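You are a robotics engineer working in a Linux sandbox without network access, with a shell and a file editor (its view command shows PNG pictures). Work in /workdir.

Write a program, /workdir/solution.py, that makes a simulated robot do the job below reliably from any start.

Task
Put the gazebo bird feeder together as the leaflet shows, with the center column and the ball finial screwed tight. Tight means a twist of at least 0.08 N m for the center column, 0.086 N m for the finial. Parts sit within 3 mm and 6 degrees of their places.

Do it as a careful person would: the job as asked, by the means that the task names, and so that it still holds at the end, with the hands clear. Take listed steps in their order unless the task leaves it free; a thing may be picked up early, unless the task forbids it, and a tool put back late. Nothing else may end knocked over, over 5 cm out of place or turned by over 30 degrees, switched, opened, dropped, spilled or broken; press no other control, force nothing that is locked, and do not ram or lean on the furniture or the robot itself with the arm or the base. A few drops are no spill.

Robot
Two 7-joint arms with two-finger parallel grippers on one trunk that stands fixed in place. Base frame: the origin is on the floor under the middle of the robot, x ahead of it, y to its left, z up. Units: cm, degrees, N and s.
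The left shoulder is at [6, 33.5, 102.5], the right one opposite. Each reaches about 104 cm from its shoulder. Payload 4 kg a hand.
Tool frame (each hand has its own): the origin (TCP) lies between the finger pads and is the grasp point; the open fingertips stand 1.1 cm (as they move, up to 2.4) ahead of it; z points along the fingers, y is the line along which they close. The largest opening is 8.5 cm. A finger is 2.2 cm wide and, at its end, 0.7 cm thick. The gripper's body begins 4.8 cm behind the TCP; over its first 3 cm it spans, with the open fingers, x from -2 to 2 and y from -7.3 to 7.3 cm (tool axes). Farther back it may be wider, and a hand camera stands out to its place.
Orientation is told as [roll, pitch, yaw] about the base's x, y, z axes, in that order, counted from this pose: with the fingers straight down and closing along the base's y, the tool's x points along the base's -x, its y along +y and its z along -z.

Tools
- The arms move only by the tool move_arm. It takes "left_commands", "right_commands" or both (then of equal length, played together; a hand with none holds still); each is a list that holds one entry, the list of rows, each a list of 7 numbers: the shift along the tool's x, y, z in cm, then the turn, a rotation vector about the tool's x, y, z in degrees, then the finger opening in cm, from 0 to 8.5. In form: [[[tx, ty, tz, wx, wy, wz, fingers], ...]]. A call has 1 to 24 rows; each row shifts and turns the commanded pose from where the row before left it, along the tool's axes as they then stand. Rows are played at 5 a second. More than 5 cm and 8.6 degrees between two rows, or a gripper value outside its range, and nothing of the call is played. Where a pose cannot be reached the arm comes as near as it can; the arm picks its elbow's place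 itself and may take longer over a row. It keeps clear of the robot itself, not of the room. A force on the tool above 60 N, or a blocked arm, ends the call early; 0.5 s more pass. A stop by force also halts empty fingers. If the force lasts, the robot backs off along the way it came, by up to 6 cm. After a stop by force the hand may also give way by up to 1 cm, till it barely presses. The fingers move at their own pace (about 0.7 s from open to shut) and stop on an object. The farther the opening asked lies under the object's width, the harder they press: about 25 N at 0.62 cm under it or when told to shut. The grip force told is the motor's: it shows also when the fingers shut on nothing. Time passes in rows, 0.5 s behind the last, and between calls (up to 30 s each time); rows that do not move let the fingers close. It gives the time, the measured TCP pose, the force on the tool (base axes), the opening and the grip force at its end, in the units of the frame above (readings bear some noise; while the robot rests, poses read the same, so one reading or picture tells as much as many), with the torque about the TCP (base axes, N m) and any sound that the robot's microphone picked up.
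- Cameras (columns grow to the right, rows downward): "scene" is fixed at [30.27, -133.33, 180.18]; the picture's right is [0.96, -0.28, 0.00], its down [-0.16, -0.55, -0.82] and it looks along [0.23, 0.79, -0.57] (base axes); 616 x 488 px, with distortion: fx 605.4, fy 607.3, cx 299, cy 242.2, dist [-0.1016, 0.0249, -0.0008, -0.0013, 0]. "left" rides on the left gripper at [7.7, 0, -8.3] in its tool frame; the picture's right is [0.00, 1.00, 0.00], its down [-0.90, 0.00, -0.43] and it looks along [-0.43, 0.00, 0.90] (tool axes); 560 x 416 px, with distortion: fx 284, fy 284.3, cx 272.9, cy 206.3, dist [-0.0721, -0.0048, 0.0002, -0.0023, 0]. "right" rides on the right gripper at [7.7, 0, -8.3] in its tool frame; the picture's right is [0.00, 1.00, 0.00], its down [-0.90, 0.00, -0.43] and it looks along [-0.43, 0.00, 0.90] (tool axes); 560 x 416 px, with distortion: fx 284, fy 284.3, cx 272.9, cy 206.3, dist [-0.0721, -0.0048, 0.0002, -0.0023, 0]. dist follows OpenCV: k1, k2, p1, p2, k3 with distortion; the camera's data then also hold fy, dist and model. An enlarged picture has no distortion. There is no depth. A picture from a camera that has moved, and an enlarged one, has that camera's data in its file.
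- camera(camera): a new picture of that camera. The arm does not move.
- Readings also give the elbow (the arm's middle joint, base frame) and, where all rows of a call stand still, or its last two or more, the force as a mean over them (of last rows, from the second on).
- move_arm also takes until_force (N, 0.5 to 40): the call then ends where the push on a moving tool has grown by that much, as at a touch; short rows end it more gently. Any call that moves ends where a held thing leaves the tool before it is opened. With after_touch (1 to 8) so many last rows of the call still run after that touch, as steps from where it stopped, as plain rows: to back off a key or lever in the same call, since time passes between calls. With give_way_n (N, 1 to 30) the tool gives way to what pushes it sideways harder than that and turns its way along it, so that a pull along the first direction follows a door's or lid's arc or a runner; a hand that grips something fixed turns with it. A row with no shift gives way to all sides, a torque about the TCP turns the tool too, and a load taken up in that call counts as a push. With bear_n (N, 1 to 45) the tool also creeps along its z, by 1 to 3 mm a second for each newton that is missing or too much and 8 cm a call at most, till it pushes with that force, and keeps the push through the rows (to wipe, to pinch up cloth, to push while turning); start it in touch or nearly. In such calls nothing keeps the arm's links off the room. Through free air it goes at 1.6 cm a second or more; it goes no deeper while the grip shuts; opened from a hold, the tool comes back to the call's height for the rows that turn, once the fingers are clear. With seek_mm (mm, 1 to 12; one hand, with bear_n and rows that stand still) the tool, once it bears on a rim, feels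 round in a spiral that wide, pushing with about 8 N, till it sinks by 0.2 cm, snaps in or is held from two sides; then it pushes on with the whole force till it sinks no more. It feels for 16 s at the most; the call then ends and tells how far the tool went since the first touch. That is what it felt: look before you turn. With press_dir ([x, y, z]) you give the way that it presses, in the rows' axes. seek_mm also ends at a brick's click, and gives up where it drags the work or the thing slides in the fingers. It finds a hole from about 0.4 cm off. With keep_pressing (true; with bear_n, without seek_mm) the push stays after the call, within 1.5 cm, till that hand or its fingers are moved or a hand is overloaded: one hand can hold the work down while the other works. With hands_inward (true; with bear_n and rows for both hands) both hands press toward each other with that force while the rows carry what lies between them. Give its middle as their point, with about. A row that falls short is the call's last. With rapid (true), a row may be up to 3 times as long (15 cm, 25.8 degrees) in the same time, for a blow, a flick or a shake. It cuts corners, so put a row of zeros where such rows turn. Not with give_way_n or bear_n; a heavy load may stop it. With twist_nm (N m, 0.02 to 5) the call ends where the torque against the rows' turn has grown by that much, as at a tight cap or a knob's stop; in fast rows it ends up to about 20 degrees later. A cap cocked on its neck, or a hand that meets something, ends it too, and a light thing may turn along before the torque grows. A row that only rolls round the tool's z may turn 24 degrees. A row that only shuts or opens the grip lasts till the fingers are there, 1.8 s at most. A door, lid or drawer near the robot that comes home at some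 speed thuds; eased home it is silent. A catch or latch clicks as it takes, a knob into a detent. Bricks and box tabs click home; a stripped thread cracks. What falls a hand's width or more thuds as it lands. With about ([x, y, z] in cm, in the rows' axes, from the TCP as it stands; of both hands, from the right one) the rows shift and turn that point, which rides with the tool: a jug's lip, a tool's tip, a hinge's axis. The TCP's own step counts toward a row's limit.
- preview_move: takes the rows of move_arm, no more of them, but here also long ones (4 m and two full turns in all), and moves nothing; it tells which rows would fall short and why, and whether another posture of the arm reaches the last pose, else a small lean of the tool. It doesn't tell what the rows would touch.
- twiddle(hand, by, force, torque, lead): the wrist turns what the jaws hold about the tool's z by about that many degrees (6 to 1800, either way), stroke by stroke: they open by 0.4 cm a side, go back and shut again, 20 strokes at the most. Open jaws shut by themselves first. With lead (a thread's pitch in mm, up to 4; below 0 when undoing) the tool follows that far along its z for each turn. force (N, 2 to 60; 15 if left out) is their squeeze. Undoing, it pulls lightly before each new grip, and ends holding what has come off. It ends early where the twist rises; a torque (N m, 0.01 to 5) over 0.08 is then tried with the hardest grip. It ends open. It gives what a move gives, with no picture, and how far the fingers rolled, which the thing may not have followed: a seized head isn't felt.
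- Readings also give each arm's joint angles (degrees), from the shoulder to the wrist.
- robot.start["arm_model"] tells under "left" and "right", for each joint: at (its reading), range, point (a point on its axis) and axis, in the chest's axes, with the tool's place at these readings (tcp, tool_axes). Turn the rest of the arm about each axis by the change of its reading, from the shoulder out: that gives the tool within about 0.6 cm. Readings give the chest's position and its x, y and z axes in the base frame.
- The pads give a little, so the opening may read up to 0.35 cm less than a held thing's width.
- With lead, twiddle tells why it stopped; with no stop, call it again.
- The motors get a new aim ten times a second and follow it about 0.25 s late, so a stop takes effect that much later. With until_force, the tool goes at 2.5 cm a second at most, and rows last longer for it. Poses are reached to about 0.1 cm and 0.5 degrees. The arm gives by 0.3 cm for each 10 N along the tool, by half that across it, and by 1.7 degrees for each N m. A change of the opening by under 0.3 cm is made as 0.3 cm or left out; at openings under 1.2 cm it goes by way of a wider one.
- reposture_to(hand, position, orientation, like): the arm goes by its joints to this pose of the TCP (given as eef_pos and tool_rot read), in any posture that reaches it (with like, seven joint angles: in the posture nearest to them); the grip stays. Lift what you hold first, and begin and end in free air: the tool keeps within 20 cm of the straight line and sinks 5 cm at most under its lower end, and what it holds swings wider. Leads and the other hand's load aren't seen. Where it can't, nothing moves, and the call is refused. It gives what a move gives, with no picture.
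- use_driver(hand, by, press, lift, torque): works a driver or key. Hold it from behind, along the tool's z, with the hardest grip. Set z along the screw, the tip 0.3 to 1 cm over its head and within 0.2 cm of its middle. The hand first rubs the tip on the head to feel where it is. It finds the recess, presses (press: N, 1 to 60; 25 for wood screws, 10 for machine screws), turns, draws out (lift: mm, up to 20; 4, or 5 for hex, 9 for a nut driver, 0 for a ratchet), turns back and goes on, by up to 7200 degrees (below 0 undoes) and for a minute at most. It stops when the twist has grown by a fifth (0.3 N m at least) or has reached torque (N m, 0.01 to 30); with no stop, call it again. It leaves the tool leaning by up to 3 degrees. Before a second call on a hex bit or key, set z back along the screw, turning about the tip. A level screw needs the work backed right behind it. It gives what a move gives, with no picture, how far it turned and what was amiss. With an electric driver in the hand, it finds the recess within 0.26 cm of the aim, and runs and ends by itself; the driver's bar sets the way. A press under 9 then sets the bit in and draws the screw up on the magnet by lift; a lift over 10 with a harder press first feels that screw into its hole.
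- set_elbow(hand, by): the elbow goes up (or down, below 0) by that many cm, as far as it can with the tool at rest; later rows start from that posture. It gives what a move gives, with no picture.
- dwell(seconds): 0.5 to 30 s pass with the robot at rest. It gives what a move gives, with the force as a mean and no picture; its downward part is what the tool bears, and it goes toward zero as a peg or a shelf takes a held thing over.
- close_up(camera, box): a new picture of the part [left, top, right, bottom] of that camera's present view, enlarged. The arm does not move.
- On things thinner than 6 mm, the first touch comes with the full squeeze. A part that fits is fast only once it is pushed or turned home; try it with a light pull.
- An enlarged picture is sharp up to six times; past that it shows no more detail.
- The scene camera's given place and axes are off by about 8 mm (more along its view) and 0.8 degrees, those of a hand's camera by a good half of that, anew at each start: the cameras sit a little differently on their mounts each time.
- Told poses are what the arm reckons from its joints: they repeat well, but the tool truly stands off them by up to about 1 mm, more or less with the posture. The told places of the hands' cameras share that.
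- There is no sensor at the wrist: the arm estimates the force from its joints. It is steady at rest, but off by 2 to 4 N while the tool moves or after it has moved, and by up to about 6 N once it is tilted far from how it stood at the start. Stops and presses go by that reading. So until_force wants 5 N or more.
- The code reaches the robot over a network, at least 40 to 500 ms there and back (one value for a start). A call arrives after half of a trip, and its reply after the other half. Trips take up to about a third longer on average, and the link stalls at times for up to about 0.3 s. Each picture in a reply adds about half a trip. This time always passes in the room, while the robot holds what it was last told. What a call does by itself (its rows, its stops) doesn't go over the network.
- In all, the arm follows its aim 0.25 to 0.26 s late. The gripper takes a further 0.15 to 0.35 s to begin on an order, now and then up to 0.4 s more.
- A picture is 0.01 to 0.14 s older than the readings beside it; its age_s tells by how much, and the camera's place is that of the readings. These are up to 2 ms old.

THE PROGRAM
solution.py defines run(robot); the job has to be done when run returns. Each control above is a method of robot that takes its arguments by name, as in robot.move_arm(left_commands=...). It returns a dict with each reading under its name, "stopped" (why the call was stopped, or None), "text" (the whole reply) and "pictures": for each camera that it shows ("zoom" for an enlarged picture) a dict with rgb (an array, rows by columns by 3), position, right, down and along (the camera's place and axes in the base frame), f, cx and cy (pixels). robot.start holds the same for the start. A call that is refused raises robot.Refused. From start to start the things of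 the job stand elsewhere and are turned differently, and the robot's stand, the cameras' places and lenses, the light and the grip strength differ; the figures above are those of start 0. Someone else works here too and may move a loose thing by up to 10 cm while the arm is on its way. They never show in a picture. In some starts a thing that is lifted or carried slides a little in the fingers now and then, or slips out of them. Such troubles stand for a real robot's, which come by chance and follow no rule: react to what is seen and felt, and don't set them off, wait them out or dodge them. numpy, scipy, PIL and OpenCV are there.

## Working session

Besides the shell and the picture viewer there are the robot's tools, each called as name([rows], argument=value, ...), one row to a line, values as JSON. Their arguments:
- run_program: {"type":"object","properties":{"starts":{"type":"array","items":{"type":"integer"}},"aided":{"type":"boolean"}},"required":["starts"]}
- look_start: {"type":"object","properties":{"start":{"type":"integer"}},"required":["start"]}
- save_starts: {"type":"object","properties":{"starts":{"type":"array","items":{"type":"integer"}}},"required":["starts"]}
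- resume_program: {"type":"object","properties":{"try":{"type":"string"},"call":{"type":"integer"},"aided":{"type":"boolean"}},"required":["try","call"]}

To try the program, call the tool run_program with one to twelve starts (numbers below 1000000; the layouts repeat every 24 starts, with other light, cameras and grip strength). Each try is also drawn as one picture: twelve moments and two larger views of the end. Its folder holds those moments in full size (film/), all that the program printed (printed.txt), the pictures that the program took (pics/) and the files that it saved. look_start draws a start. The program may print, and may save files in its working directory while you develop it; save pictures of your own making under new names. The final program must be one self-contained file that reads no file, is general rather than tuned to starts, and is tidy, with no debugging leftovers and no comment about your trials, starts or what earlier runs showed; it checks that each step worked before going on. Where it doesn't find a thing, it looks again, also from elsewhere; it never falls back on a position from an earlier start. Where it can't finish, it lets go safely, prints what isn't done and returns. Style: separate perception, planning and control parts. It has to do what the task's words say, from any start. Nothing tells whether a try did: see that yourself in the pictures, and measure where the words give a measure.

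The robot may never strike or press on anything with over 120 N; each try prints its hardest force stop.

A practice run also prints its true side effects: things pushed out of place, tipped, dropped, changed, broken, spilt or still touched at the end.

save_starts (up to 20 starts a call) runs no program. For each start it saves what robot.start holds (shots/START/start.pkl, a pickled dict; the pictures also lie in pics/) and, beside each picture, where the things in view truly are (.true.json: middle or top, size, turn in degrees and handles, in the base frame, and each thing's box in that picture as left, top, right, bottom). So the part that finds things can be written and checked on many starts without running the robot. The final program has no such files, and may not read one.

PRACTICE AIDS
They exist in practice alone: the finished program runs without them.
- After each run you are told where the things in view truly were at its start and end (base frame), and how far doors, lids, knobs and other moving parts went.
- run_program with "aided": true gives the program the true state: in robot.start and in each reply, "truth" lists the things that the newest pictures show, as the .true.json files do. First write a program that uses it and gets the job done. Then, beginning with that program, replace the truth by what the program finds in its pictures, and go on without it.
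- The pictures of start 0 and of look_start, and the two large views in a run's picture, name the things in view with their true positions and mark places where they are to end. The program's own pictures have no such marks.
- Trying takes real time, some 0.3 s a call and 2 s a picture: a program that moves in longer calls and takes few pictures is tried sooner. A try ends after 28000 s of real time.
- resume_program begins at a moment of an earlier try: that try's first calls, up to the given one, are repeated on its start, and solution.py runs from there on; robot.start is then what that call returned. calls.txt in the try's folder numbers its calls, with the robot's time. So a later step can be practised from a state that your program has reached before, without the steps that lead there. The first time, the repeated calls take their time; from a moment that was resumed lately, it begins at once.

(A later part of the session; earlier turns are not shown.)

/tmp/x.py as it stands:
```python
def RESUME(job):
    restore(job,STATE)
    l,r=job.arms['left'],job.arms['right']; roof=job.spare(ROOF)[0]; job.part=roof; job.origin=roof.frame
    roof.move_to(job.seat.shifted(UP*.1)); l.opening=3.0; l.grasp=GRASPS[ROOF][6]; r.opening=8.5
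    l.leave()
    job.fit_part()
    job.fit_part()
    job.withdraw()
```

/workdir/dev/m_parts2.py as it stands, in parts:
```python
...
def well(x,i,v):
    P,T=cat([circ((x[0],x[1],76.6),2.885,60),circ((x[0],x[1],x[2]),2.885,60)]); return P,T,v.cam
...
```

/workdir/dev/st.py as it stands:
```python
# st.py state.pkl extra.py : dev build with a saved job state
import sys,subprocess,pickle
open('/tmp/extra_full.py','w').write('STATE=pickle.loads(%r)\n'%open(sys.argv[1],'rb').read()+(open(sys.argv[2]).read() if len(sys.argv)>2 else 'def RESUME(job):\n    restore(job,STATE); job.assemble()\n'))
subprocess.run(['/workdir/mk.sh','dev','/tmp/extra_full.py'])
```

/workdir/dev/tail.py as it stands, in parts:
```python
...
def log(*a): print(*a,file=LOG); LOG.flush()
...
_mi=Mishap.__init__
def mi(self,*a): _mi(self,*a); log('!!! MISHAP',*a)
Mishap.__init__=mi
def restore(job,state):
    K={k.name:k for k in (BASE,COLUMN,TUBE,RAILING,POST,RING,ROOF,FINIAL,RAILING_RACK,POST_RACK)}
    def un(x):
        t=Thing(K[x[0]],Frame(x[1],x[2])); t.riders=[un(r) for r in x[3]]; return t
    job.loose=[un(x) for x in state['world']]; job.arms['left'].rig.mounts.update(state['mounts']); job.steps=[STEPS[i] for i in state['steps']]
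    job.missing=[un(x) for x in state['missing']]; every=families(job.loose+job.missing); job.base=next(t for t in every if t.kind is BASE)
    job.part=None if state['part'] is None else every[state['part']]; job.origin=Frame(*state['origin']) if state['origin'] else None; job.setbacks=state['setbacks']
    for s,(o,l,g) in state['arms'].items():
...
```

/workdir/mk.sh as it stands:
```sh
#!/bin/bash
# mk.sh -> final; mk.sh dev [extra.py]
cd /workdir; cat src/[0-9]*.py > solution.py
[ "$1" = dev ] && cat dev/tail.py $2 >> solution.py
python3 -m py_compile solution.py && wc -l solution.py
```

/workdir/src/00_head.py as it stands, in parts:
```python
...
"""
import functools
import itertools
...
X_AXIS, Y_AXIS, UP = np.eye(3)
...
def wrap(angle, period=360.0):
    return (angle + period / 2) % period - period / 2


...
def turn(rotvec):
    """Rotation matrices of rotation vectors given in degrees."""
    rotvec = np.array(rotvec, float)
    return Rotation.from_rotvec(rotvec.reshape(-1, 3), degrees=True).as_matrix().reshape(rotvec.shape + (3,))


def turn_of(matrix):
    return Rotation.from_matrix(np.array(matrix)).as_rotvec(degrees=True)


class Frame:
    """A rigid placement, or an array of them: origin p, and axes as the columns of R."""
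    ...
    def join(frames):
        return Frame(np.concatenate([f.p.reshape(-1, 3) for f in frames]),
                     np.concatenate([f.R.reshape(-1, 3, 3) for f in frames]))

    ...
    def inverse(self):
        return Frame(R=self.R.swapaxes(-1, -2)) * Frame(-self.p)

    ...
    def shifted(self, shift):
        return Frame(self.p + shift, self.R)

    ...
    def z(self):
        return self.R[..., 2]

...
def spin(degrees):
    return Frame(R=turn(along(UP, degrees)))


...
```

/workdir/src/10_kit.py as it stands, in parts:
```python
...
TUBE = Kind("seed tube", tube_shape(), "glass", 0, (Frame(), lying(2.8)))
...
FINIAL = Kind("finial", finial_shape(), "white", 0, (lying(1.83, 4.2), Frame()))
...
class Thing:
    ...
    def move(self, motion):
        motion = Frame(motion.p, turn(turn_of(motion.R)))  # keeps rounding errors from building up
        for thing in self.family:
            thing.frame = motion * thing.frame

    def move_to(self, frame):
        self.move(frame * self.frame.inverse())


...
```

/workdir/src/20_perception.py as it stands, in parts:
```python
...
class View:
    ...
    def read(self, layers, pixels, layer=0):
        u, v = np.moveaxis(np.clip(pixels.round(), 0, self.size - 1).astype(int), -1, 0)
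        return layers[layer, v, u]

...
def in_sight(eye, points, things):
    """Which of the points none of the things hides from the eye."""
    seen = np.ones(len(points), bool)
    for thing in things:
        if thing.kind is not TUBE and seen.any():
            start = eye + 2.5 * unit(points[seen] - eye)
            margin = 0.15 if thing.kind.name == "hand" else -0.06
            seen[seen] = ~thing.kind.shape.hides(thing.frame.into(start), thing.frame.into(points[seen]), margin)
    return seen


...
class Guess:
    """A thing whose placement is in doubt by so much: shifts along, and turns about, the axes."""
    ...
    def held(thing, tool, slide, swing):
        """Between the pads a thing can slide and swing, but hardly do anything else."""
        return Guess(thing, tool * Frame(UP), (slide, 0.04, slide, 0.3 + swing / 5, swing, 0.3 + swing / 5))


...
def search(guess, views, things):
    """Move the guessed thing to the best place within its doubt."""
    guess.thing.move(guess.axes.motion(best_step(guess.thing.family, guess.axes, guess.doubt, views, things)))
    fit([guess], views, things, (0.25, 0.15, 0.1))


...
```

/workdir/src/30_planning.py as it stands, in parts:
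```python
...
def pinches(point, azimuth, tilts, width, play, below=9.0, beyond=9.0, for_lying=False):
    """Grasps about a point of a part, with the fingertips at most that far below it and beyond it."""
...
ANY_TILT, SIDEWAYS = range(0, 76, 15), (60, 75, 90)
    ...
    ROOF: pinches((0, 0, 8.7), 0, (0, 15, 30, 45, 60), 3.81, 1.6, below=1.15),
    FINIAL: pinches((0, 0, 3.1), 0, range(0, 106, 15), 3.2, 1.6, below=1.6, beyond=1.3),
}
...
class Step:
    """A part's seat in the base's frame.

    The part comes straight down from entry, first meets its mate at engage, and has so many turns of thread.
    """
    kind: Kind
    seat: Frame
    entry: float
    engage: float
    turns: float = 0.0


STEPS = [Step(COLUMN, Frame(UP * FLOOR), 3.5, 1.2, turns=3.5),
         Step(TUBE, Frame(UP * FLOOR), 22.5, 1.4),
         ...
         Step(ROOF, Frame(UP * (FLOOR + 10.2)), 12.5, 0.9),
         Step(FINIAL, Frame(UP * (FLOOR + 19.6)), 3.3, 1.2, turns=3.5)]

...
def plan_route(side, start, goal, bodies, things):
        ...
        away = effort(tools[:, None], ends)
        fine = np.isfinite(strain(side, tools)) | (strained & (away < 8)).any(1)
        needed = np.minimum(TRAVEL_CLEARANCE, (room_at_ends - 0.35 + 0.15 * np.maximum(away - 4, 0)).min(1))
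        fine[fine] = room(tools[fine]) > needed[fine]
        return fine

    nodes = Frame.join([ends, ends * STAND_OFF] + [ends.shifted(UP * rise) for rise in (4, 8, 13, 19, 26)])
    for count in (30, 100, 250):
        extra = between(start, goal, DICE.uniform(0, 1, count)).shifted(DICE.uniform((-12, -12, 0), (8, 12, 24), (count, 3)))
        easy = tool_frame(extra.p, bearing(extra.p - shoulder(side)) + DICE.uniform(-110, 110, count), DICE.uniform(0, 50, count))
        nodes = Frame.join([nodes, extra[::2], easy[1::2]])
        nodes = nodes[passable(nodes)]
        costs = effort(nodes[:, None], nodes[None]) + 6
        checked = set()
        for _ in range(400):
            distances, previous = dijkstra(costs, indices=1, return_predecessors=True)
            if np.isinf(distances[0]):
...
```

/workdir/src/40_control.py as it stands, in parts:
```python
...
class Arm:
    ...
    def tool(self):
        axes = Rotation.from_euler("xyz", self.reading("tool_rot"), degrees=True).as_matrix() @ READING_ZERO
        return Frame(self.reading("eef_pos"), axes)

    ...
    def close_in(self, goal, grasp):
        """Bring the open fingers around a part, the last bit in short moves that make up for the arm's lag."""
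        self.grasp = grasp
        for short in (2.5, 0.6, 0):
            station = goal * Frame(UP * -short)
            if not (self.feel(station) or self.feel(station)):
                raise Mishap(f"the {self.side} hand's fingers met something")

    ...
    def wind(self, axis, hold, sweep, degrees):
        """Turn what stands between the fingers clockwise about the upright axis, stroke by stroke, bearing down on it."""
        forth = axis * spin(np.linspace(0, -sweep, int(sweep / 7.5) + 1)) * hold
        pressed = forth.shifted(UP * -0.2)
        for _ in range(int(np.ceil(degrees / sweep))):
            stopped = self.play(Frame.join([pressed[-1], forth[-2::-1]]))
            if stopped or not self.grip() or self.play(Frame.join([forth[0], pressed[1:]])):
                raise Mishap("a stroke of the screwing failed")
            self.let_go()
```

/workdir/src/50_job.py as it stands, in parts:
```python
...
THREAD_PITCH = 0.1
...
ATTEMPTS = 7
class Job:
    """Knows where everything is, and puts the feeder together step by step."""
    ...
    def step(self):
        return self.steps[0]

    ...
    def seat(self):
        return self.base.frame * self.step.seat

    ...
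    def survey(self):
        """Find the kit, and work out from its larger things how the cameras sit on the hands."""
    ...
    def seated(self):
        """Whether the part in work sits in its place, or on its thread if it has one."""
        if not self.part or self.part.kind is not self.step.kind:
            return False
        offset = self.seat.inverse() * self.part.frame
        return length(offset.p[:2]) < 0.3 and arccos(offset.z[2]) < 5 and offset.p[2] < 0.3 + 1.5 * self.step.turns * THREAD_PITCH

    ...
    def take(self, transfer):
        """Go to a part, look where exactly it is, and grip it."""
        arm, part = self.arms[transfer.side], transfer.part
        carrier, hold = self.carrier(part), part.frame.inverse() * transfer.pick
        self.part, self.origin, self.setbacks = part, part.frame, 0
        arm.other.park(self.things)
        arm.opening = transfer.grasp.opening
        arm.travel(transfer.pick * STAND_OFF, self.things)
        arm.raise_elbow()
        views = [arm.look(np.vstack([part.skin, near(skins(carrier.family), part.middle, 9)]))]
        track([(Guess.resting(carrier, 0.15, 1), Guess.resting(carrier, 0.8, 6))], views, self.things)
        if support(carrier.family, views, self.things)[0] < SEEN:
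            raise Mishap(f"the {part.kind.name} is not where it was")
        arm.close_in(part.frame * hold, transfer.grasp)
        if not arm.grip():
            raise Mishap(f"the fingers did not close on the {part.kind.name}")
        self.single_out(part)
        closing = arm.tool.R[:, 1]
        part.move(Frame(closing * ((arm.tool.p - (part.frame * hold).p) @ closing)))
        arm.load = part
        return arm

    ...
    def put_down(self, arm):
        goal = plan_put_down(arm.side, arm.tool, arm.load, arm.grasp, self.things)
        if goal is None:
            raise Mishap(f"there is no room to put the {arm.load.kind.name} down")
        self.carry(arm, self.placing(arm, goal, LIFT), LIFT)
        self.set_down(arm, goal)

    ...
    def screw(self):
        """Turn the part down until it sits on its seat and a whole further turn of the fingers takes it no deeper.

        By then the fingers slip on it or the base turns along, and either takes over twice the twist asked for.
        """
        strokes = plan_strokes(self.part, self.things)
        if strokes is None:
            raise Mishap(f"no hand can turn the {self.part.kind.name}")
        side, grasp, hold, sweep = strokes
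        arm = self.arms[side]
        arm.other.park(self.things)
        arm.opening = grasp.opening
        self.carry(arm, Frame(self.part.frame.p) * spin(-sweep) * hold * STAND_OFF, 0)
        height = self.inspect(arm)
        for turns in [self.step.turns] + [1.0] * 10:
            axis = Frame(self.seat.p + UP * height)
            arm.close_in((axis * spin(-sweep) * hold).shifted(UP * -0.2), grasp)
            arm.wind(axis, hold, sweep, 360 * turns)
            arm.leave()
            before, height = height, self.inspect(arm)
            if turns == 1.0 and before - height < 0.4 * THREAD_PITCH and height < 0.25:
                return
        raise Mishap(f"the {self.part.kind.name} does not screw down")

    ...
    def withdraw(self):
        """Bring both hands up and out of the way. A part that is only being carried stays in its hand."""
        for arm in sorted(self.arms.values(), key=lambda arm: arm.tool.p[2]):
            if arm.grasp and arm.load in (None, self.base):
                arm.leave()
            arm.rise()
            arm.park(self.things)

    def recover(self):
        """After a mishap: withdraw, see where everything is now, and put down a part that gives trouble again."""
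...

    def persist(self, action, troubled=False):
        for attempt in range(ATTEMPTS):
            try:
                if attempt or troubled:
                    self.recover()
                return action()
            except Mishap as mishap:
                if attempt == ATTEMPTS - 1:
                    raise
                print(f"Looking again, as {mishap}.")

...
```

View /workdir/m1.png

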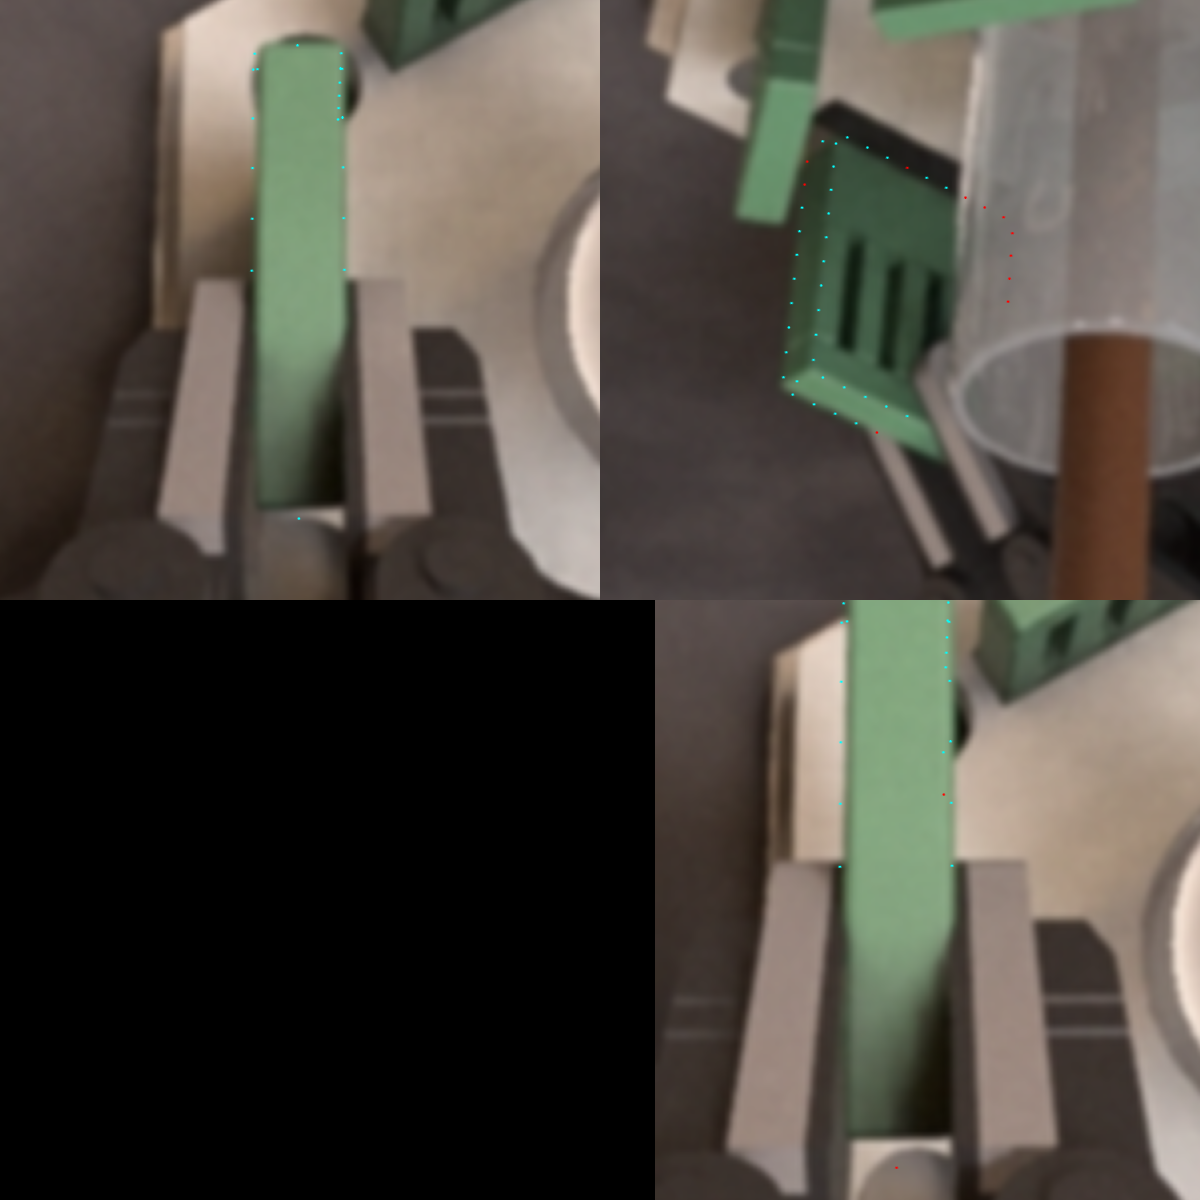

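```bash
cd /workdir && python3 - <<'EOF'
p='src/20_perception.py'; s=open(p).read()
s=s.replace("if thing.kind is not TUBE and seen.any():","if seen.any():")
s=s.replace('''        """Between the pads a thing can slide and swing, but hardly do anything else."""
        return Guess(thing, tool * Frame(UP), (slide, 0.04, slide, 0.3 + swing / 5, swing, 0.3 + swing / 5))
''','''        """Between the pads a thing can slide and swing, and only a ball can roll as well."""
        roll = swing / 2 if thing.kind is FINIAL else 0.12
        return Guess(thing, tool * Frame(UP), (slide, 0.03, slide, roll, swing, roll))
''')
open(p,'w').write(s)
p='src/50_job.py'; s=open(p).read()
s=s.replace('''        closing = arm.tool.R[:, 1]
        part.move(Frame(closing * ((arm.tool.p - (part.frame * hold).p) @ closing)))
''','''        miss = arm.tool.inverse() * part.frame * hold
        part.move_to(arm.tool * Frame(miss.p * (1, 0, 1), turn(turn_of(miss.R) * Y_AXIS)) * hold.inverse())
''')
open(p,'w').write(s)
p='src/40_control.py'; s=open(p).read()
s=s.replace("Frame.join([pressed[-1], forth[-2::-1]])","Frame.join([self.tool, forth[::-1]])").replace("""        pressed = forth.shifted(UP * -0.2)
""","").replace("Frame.join([forth[0], pressed[1:]])","Frame.join([forth[0], forth[1:].shifted(UP * -0.2)])")
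open(p,'w').write(s)
p='src/50_job.py'; s=open(p).read()
s=s.replace("arm.close_in((axis * spin(-sweep) * hold).shifted(UP * -0.2), grasp)","arm.close_in(axis * spin(-sweep) * hold, grasp)")
open(p,'w').write(s)
EOF
cat > dev/ins.py <<'EOF'
import sys,re
for run in sys.argv[1:]:
    txt=open(f'/workdir/runs/{run}/log.txt').read()
    for blk in txt.split('# fit_part ')[1:]:
        name=blk.split(' |')[0]
        if '# insert' not in blk: continue
        take=re.search(r'# take (\w+).*place.*\] (\S+) cost (\S+)',blk); ins=re.split(r'# (?:inspect|screw|recover)',blk.split('# insert')[1])[0]
        out=[]
        for m in re.finditer(r'\n\d+ +\w (1\d)r \[ *(\S+) +(\S+) +(\S+) *\] \S+ F \[ *(\S+) +(\S+) +(\S+) *\].*? t \S+ (stopped in row (\d+))?',ins):
            out.append(f'{m[4].strip("]")}({m[9]},F{m[7].strip(".]")})')
        print(run,name,take and take.groups(),' '.join(out[:7]))
EOF
python3 dev/ins.py 016_start0 016_start3 | grep -v roof; python3 dev/st.py runs/016_start3/s0610.pkl /tmp/x.py
```

```text
016_start0 center column ('left', '-54/30.0/0.0', '0.4') 93.48(10,F1)
016_start0 seed tube ('left', '109/-55.0/-0.0', '0.9') 83.18(None,F4)
016_start0 railing ('right', '169/-47.0/0.0', '2.3') 81.91(7,F1) 80.73(13,F2)
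016_start0 railing ('left', '49/47.0/-0.0', '3.6') 82.04(6,F1) 80.67(None,F5)
016_start0 railing ('left', '-70/40.0/-0.0', '3.2') 80.71(None,F5)
016_start0 railing ('right', '170/-40.0/0.1', '4.4') 80.72(None,F2)
016_start0 railing ('right', '-130/-33.0/0.0', '4.5') 80.83(None,F3)
016_start0 railing ('left', '-70/40.1/-0.0', '2.7') 82.06(6,F1) 81.89(7,F3) 81.95(6,F3) 82.06(6,F1) 81.76(8,F2) 82.02(7,F2) 81.76(7,F2)
016_start0 railing None 81.9(7,F1) 82.01(6,F1) 81.95(7,F1) 81.99(6,F1) 80.61(13,F1)
016_start0 post ('left', '-55/30.1/0.0', '2.2') 86.05(None,F1) 84.16(None,F5)
016_start0 post ('left', '-40/15.1/-0.0', '0.7') 84.23(None,F6)
016_start0 post ('left', '20/15.0/-0.1', '1.6') 84.15(None,F4)
016_start0 post ('right', '80/15.0/-0.1', '0.7') 86.13(None,F-0) 109.04(None,F-0) 84.15(None,F6)
016_start0 post ('right', '65/30.0/-0.1', '1.1') 99.74(None,F0) 86.26(None,F2) 84.17(13,F2)
016_start0 post ('right', '80/44.9/-0.1', '2.7') 84.09(None,F6)
016_start0 eave ring ('right', '50/30.0/-0.1', '1.5') 87.43(12,F0)
016_start3 center column ('left', '-39/15.0/0.0', '0.3') 93.58(11,F3)
016_start3 seed tube ('right', '-98/-55.0/0.0', '1.3') 83.27(None,F4)
016_start3 railing ('left', '-83/47.0/0.0', '1.8') 81.99(7,F1) 80.71(13,F2)
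016_start3 railing ('right', '157/-47.0/0.0', '2.4') 80.76(13,F0)
016_start3 railing ('left', '37/40.0/-0.0', '3.2') 80.7(None,F5)
016_start3 railing ('right', '-83/-40.0/-0.0', '2.8') 80.76(None,F6)
016_start3 railing ('right', '157/-40.0/0.0', '3.3') 81.99(7,F0) 80.84(None,F4)
016_start3 railing ('right', '-143/-47.0/0.0', '6.8') 81.88(5,F0) 81.85(6,F0) 81.86(5,F1) 80.69(None,F4)
016_start3 post ('right', '82/44.9/0.0', '1.8') 84.17(None,F7)
016_start3 post ('left', '-68/30.0/-0.0', '1.3') 86.16(None,F0) 84.28(12,F3)
016_start3 post ('left', '-38/0.0/-0.1', '1.8') 86.25(None,F2) 84.37(13,F2)
016_start3 post ('left', '-98/30.0/-0.0', '0.6') 84.2(None,F5)
016_start3 post ('right', '-38/30.0/-0.0', '1.2') 84.27(None,F6)
016_start3 post ('right', '67/45.0/-0.0', '1.2') 86.13(None,F2) 84.11(None,F5)
016_start3 eave ring ('right', '-23/30.0/-0.1', '1.6') 87.51(12,F2)
1756 solution.py
```

resume_program(try="016_start3", call=631, aided=true)

```text
start 3: the program ran to its end; ended at 1601 s after 159 calls; force stops 0; side effects: none; picture: runs/019_start3/film.png
truly, at the start (base frame, cm): feeder base middle [68.1, 0.2, 75.3], turned -94.0 degrees; gazebo post middle [56.6, 29.1, 80.0], turned -96.0 degrees; gazebo post middle [56.1, 24.8, 80.0], turned -96.0 degrees; gazebo post middle [55.7, 20.4, 80.0], turned -96.0 degrees; shingle roof middle [76.4, 24.5, 78.7], turned 2.0 degrees; gazebo post middle [60.8, 28.7, 80.0], turned -96.0 degrees; gazebo post middle [60.3, 24.3, 80.0], turned -96.0 degrees; gazebo post middle [59.9, 20.0, 80.0], turned -96.0 degrees; eave ring middle [77.8, -33.6, 74.7], turned 161.0 degrees; seed tube middle [84.0, -17.6, 78.8], turned -40.0 degrees; gazebo railing middle [54.1, -18.6, 77.3], turned -98.0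 degrees; gazebo railing middle [53.2, -24.7, 77.3], turned -98.0 degrees; gazebo railing middle [52.2, -30.8, 77.3], turned -98.0 degrees; gazebo railing middle [58.4, -19.2, 77.3], turned -98.0 degrees; gazebo railing middle [57.5, -25.3, 77.3], turned -98.0 degrees; gazebo railing middle [56.6, -31.5, 77.3], turned -98.0 degrees
truly, at the end (base frame, cm): feeder base middle [65.2, -5.6, 75.3], turned 156.0 degrees; gazebo post middle [59.4, -9.8, 80.6], turned -54.0 degrees; gazebo post middle [65.9, -12.8, 80.6], turned -84.0 degrees; gazebo post middle [64.5, 1.6, 80.6], turned -9.0 degrees; shingle roof middle [65.2, -5.5, 90.1], turned 36.0 degrees; gazebo post middle [58.6, -2.7, 80.6], turned -24.0 degrees; gazebo post middle [71.7, -8.6, 80.6], turned -54.0 degrees; gazebo post middle [71.0, -1.4, 80.6], turned -40.0 degrees; eave ring middle [65.2, -5.6, 85.5], turned -84.0 degrees; seed tube middle [65.2, -5.6, 80.0], turned 57.0 degrees; gazebo railing middle [67.7, 0.1, 77.9], turned -24.0 degrees; gazebo railing middle [59.0, -6.3, 77.9], turned 96.0 degrees; gazebo railing middle [62.7, -11.3, 77.9], turned -24.0 degrees; gazebo railing middle [71.4, -4.9, 77.9], turned -84.0 degrees; gazebo railing middle [68.9, -10.6, 77.9], turned -144.0 degrees; gazebo railing middle [61.5, -0.6, 77.9], turned -144.0 degrees
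```

```bash
cd /workdir; sed -n '/^# screw/,$p' runs/019_start3/log.txt | cut -c1-200 | sed 's/ q \[[^]]*\]//' | grep -E "track|INSPECT|g 3\.0.* 2[0-9] |sound|crack|end" | grep -v " 1r "; n=$(ls runs/019_start3/v*.pkl | tail -2 | sed 's/.*v0*\([0-9]*\).pkl/\1/'); SC=1.5 python3 dev/ov.py 019_start3 $n >/dev/null
```

```text
  track base [64.33 -6.26 74.02] yaw -23.2 lean [0.  0.1] moved [-0.05 -0.03  0.05] [-0.   0.  -0.1] sup ['0.98/238', '0.67/879'] ERR [0.03 0.04 0.02] yaw -0.2 truetilt 0
  track finial [64.32 -6.28 95.32] yaw -23.2 lean [-0.   0.4] moved [-0.02 -0.04 -0.01] [-0.4 -0.1  0. ] sup ['0.85/62', '0.71/65'] 
  INSPECT finial [-0.004, -0.048, 0.502] [-0.3 -0.2  0. ]
38    r 16r [63.67 -5.95 99.89] -30/30.5/0.3 F [ 2. -2.  2.] Tz -0.1 g 3.07 29 t 1309.2  
42    r 16r [63.64 -5.85 99.83] -30/30.0/0.3 F [-0. -1.  1.] Tz -0.01 g 3.04 28 t 1319.5  
46    r 16r [63.65 -5.84 99.84] -30/30.1/0.0 F [-2. -2.  2.] Tz 0.1 g 3.07 29 t 1329.6  
50    r 16r [63.69 -5.89 99.85] -30/30.0/0.1 F [-3. -1.  0.] Tz 0.08 g 3.07 29 t 1340.8  
54    r 16r [63.61 -5.85 99.81] -30/29.7/0.1 F [-3. -1.  1.] Tz 0.38 g 3.04 28 t 1351.4  
58    r 16r [63.67 -5.75 99.85] -30/30.1/-0.1 F [-5.  0.  1.] Tz 0.07 g 3.07 28 t 1361.5  
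62    r 16r [63.65 -5.67 99.76] -30/30.1/0.1 F [-2.  2.  3.] Tz 0.23 g 3.07 29 t 1372.6  
66    r 16r [63.67 -5.78 99.85] -30/29.6/0.3 F [-4.  3.  1.] Tz -0.01 g 3.07 28 t 1383.8  
70    r 16r [63.85 -5.84 99.9 ] -30/30.1/-0.1 F [-5.  3.  5.] Tz 0.19 g 3.07 28 t 1395.9  
74    r 16r [63.8  -5.8  99.75] -30/29.9/0.0 F [-5.  3.  3.] Tz 0.04 g 3.07 29 t 1407.4  
78    r 16r [63.86 -5.98 99.9 ] -30/30.1/0.2 F [-6.  1.  4.] Tz 0.1 g 3.07 28 t 1419.1  
  track base [64.69 -5.89 74.06] yaw -25.5 lean [0.  0.1] moved [0.36 0.37 0.04] [-0.   0.  -2.3] sup ['0.93/213', '0.68/868'] ERR [0.09 0.01 0.06] yaw 0.5 truetilt 0
  track finial [64.64 -5.93 95.02] yaw -25.5 lean [-0.1  0.1] moved [-0.06 -0.05 -0.34] [-0.  -0.1  0. ] sup ['0.83/64', '0.74/66'] 
  INSPECT finial [-0.034, -0.077, 0.158] [ 0.  -0.1  0. ]
88    r 16r [64.02 -5.55 99.61] -30/29.6/0.2 F [-3. -3.  1.] Tz 0.18 g 3.07 29 t 1438.9  
92    r 16r [64.1  -5.54 99.38] -30/30.1/-0.3 F [-2. -2.  3.] Tz 0.06 g 3.04 29 t 1450.4  
96    r 16r [64.   -5.43 99.53] -30/29.8/0.2 F [-3.  0. -0.] Tz 0.13 g 3.07 29 t 1461.3  
  track base [64.74 -5.73 74.09] yaw -26.3 lean [0.  0.1] moved [0.05 0.17 0.03] [ 0.   0.  -0.8] sup ['0.98/234', '0.68/859'] ERR [0.04 0.07 0.09] yaw 0.7 truetilt 0
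  track finial [64.72 -5.77 94.93] yaw -26.3 lean [-0.2  0.4] moved [-0.04 -0.06 -0.12] [-0.3 -0.2  0. ] sup ['0.88/64', '0.73/66'] 
  INSPECT finial [-0.009, -0.072, 0.04] [-0.2 -0.3  0. ]
106    r 16r [64.05 -5.41 99.47] -30/29.8/0.1 F [-2. -2.  2.] Tz 0.12 g 3.07 28 t 1481.6  
110    r 16r [64.1  -5.36 99.37] -30/30.0/-0.2 F [-3. -4.  1.] Tz 0.17 g 3.04 28 t 1492.3  
114    r 16r [64.08 -5.23 99.45] -30/30.2/0.1 F [-3.  0.  4.] Tz -0.05 g 3.07 28 t 1502.6  
  track base [64.8  -5.56 74.11] yaw -27.4 lean [0.  0.1] moved [0.06 0.17 0.02] [-0.   0.  -1.1] sup ['0.98/234', '0.70/855'] ERR [0.1  0.04 0.11] yaw 0.6 truetilt 0
  track finial [64.77 -5.6  94.82] yaw -27.4 lean [0.1 0.3] moved [-0.05 -0.06 -0.13] [-0.2  0.   0. ] sup ['0.82/50', '0.68/53'] 
  INSPECT finial [-0.012, -0.077, -0.086] [-0.2 -0.1 -0. ]
124    r 16r [64.11 -5.25 99.31] -30/30.3/0.1 F [-3. -2.  2.] Tz 0.36 g 3.07 28 t 1521.8  
128    r 16r [64.16 -4.88 99.21] -30/29.8/0.1 F [-2.  0. -1.] Tz -0.08 g 3.07 29 t 1533.0  
132    r 16r [64.14 -5.02 99.18] -30/29.9/0.3 F [-1. -0.  0.] Tz 0.15 g 3.07 29 t 1543.9  
  track base [65.19 -5.66 74.13] yaw -3.7 lean [0.  0.1] moved [ 0.38 -0.1   0.02] [-0.  -0.  23.7] sup ['0.98/239', '0.75/849'] ERR [-0.01 -0.06  0.13] yaw 0.3 truetilt 0
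  track finial [65.2  -5.65 94.75] yaw -3.7 lean [ 0.2 -0.1] moved [ 0.01 -0.01 -0.09] [ 0.2  0.2 -0. ] sup ['0.93/44', '0.76/50'] 
  INSPECT finial [0.006, -0.01, -0.174] [0.2 0.2 0. ]
142    r 16r [64.6  -5.24 99.16] -30/30.1/0.4 F [-2.  3. -1.] Tz 0.14 g 3.07 28 t 1564.4  
146    r 16r [64.5  -5.   99.09] -30/30.0/0.2 F [-2. -1. -2.] Tz -0.02 g 3.07 29 t 1575.9  
150    r 16r [64.49 -5.2  99.07] -30/30.0/-0.1 F [-1. -3. -1.] Tz 0.25 g 3.04 27 t 1586.8  
  track base [65.19 -5.54 74.1 ] yaw -24.2 lean [0.  0.1] moved [ 0.01  0.12 -0.03] [ -0.   -0.  -20.4] sup ['0.98/232', '0.72/862'] ERR [-0.    0.06  0.1 ] yaw -0.2 truetilt 0
  track finial [65.2  -5.6  94.76] yaw -24.2 lean [0.1 0.1] moved [-0.01 -0.08  0.03] [-0.  0.  0.] sup ['0.94/48', '0.60/53'] 
  INSPECT finial [0.026, -0.078, -0.139] [-0.  0.  0.]
end real 711
```

View /workdir/m1.png

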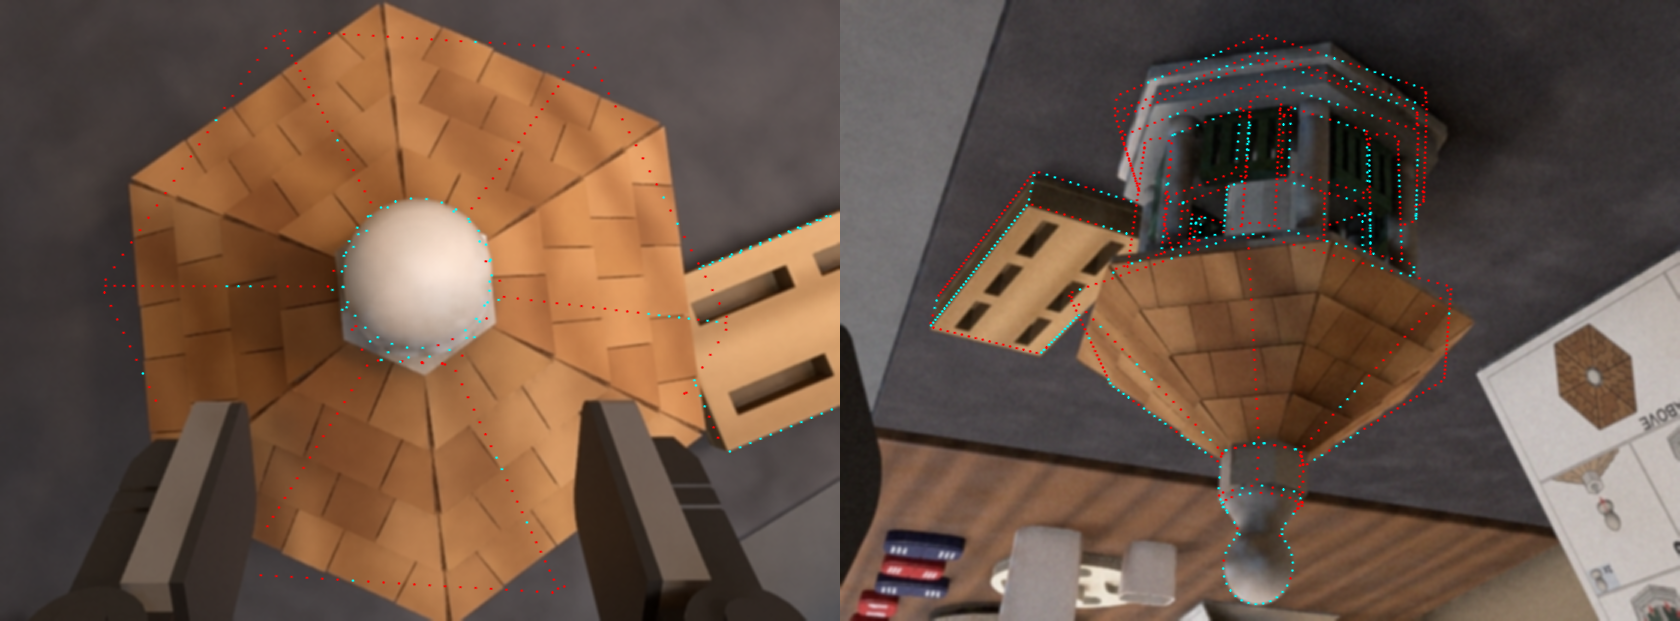

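```bash
cd /workdir
sed -n '/^# fit_part roof | call 641/,/^# fit_part roof | call 674/p' runs/016_start0/log.txt | grep -E "track|confirm|find|MISHAP|^#|^64[5-9]|^65[0-2]" | cut -c1-170 | sed 's/ q \[[^]]*\]//'
python3 - <<'EOF'
p='src/30_planning.py'; s=open(p).read()
s=s.replace("    FINIAL: pinches((0, 0, 3.1), 0, range(0, 106, 15), 3.2, 1.6, below=1.6, beyond=1.3),","    FINIAL: pinches((0, 0, 3.1), 0, ANY_TILT, 3.2, 1.6, below=1.9)\n    + pinches((0, 0, 3.1), 0, (60, 75, 90, 105), 3.2, 1.6, beyond=1.35, for_lying=True),")
s=s.replace("3.5, 1.2, turns=3.5)","3.5, 1.2, turns=4)").replace("3.3, 1.2, turns=3.5)","3.3, 1.2, turns=5)").replace("turns: float = 0.0","turns: int = 0")
s=s.replace("(8, 12, 24)","(2, 12, 24)")
open(p,'w').write(s)
p='src/50_job.py'; s=open(p).read()
s=s.replace("0.3 + 1.5 * self.step.turns * THREAD_PITCH","0.3 + self.step.turns * THREAD_PITCH").replace("[1.0] * 10","[1] * 10").replace("turns == 1.0","turns == 1")
a=s.index("    def persist(")
s=s[:a]+'''    def persist(self, action):
        for attempt in range(1, ATTEMPTS + 1):
            try:
                if attempt > 1:
                    self.recover()
                return action()
            except Mishap as mishap:
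                if attempt == ATTEMPTS:
                    raise
                print(f"Looking again, as {mishap}.")

    def assemble(self):
        while self.steps:
            self.persist(self.fit_part)

    def stand_clear(self):
        """End with empty hands, away from the work."""
        for _ in range(3):
            with contextlib.suppress(Mishap):
                self.withdraw()
                for arm in self.arms.values():
                    if arm.load:
                        self.put_down(arm)
                        self.withdraw()
                return

    def run(self):
        try:
            self.survey()
            self.persist(self.make_room)
            self.assemble()
            print("The bird feeder is put together.")
        except Mishap as mishap:
            print(f"Stopped, as {mishap}. Not done: {', '.join(step.kind.name for step in self.steps)}.")
        self.stand_clear()


def run(robot):
    Job(robot).run()
'''
open(p,'w').write(s)
p='src/00_head.py'; s=open(p).read()
s=s.replace("import functools","import contextlib\nimport functools")
open(p,'w').write(s)
p='dev/tail.py'; s=open(p).read()
s=s.replace("def mi(self,*a): _mi(self,*a); log('!!! MISHAP',*a)","""def mi(self,*a):
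    _mi(self,*a); log('!!! MISHAP',*a,'| call',DEV['n']); k=('m',len(DEV['job'].steps)); DEV[k]=DEV.get(k,0)+1
    if DEV[k]>3: raise RuntimeError('dev abort')
_seated=Job.seated
def seated(self):
    out=_seated(self)
    if any(a.load for a in self.arms.values()): o=self.seat.inverse()*self.part.frame; log('  TRY',self.part.kind.name,o.p,wrap(o.yaw,60).round(1),np.degrees(o.z[:2]).round(1),out)
    return out
Job.seated=seated""")
open(p,'w').write(s)
EOF
./mk.sh dev
```

```text
# fit_part roof | call 641 real 1249
# take left roof [73.32 36.04 73.89] yaw 31.9 lean [-0. -0.] pick -28/30.0/0.0 place [69.59 -2.12 94.99] -10/30.0/-0.1 cost 2.1 | call 641 real 1250
645    l 21r [69.55 38.06 89.93] -28/29.8/0.2 F [-1.  2. -0.] Tz 0.03 g 5.44 0 t 1159.4  
646    look l 460.6
  track roof [73.41 36.05 73.94] yaw 31.7 lean [-0. -0.] moved [0.09 0.01 0.05] [-0.  -0.  -0.2] sup ['1.00/239'] ERR [ 0.   -0.06 -0.06] yaw -0.3 truetilt 0
647    l 9r [71.64 36.96 86.16] -28/30.4/-0.3 F [-2.  1.  1.] Tz 0.15 g 5.44 0 t 1162.2  
648    l 4r [72.52 36.57 84.39] -28/29.8/0.1 F [-3.  2.  1.] Tz 0.11 g 5.44 0 t 1163.5  
649    l 2r [72.72 36.42 83.94] -28/29.7/0.1 F [-2.  2.  2.] Tz 0.12 g 5.44 0 t 1164.5  
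650    l 1r [72.7  36.44 83.93] -28/29.7/0.1 F [-2.  2.  2.] Tz 0.11 g 3.03 0 t 1165.9  
!!! MISHAP the fingers did not close on the roof
# recover | call 650 real 1263
651    l 1r [72.7  36.44 83.93] -28/29.7/0.1 F [-2.  2.  2.] Tz 0.11 g 5.44 0 t 1167.3  
652    l 8r [69.59 38.09 90.08] -28/29.8/0.1 F [-2.  2.  0.] Tz 0.04 g 5.44 0 t 1169.5  
# take_stock | call 674 real 1301
  confirm base [70.26 -2.21 73.97] yaw 49.8 lean [-0.   0.1] 0.66/5762 ERR [ 0.06 -0.11 -0.03] yaw 0.8 truetilt 0
  confirm roof [73.19 36.08 73.93] yaw 32.5 lean [-0. -0.] 0.05/695 ERR [-2.11  7.58 -0.07] yaw 3.5 truetilt 0
  confirm railing rack [ 57.93 -16.81  73.97] yaw 93.7 lean [-0.  0.] 0.92/763 
  confirm post rack [56.07 18.62 73.93] yaw -97.7 lean [-0.  0.] 0.82/703 
  confirm finial [ 56.14 -38.07  74.  ] yaw 0.0 lean [0. 0.] 0.75/159 
  confirm roof [73.17 36.07 73.89] yaw 32.7 lean [-0. -0.] 0.05/694 ERR [-2.13  7.57 -0.11] yaw 3.7 truetilt 0
  confirm roof [70.23 -2.25 85.08] yaw 49.7 lean [-0.   0.1] 0.10/1395 ERR [ -5.07 -30.75  11.08] yaw 20.7 truetilt 0
  find roof [75.29 28.41 73.98] yaw 28.5 lean [-0.  0.] 0.7322907083716651 ERR [-0.01 -0.09 -0.02] yaw -0.5 truetilt 0
# fit_part roof | call 674 real 1304
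1772 solution.py
```

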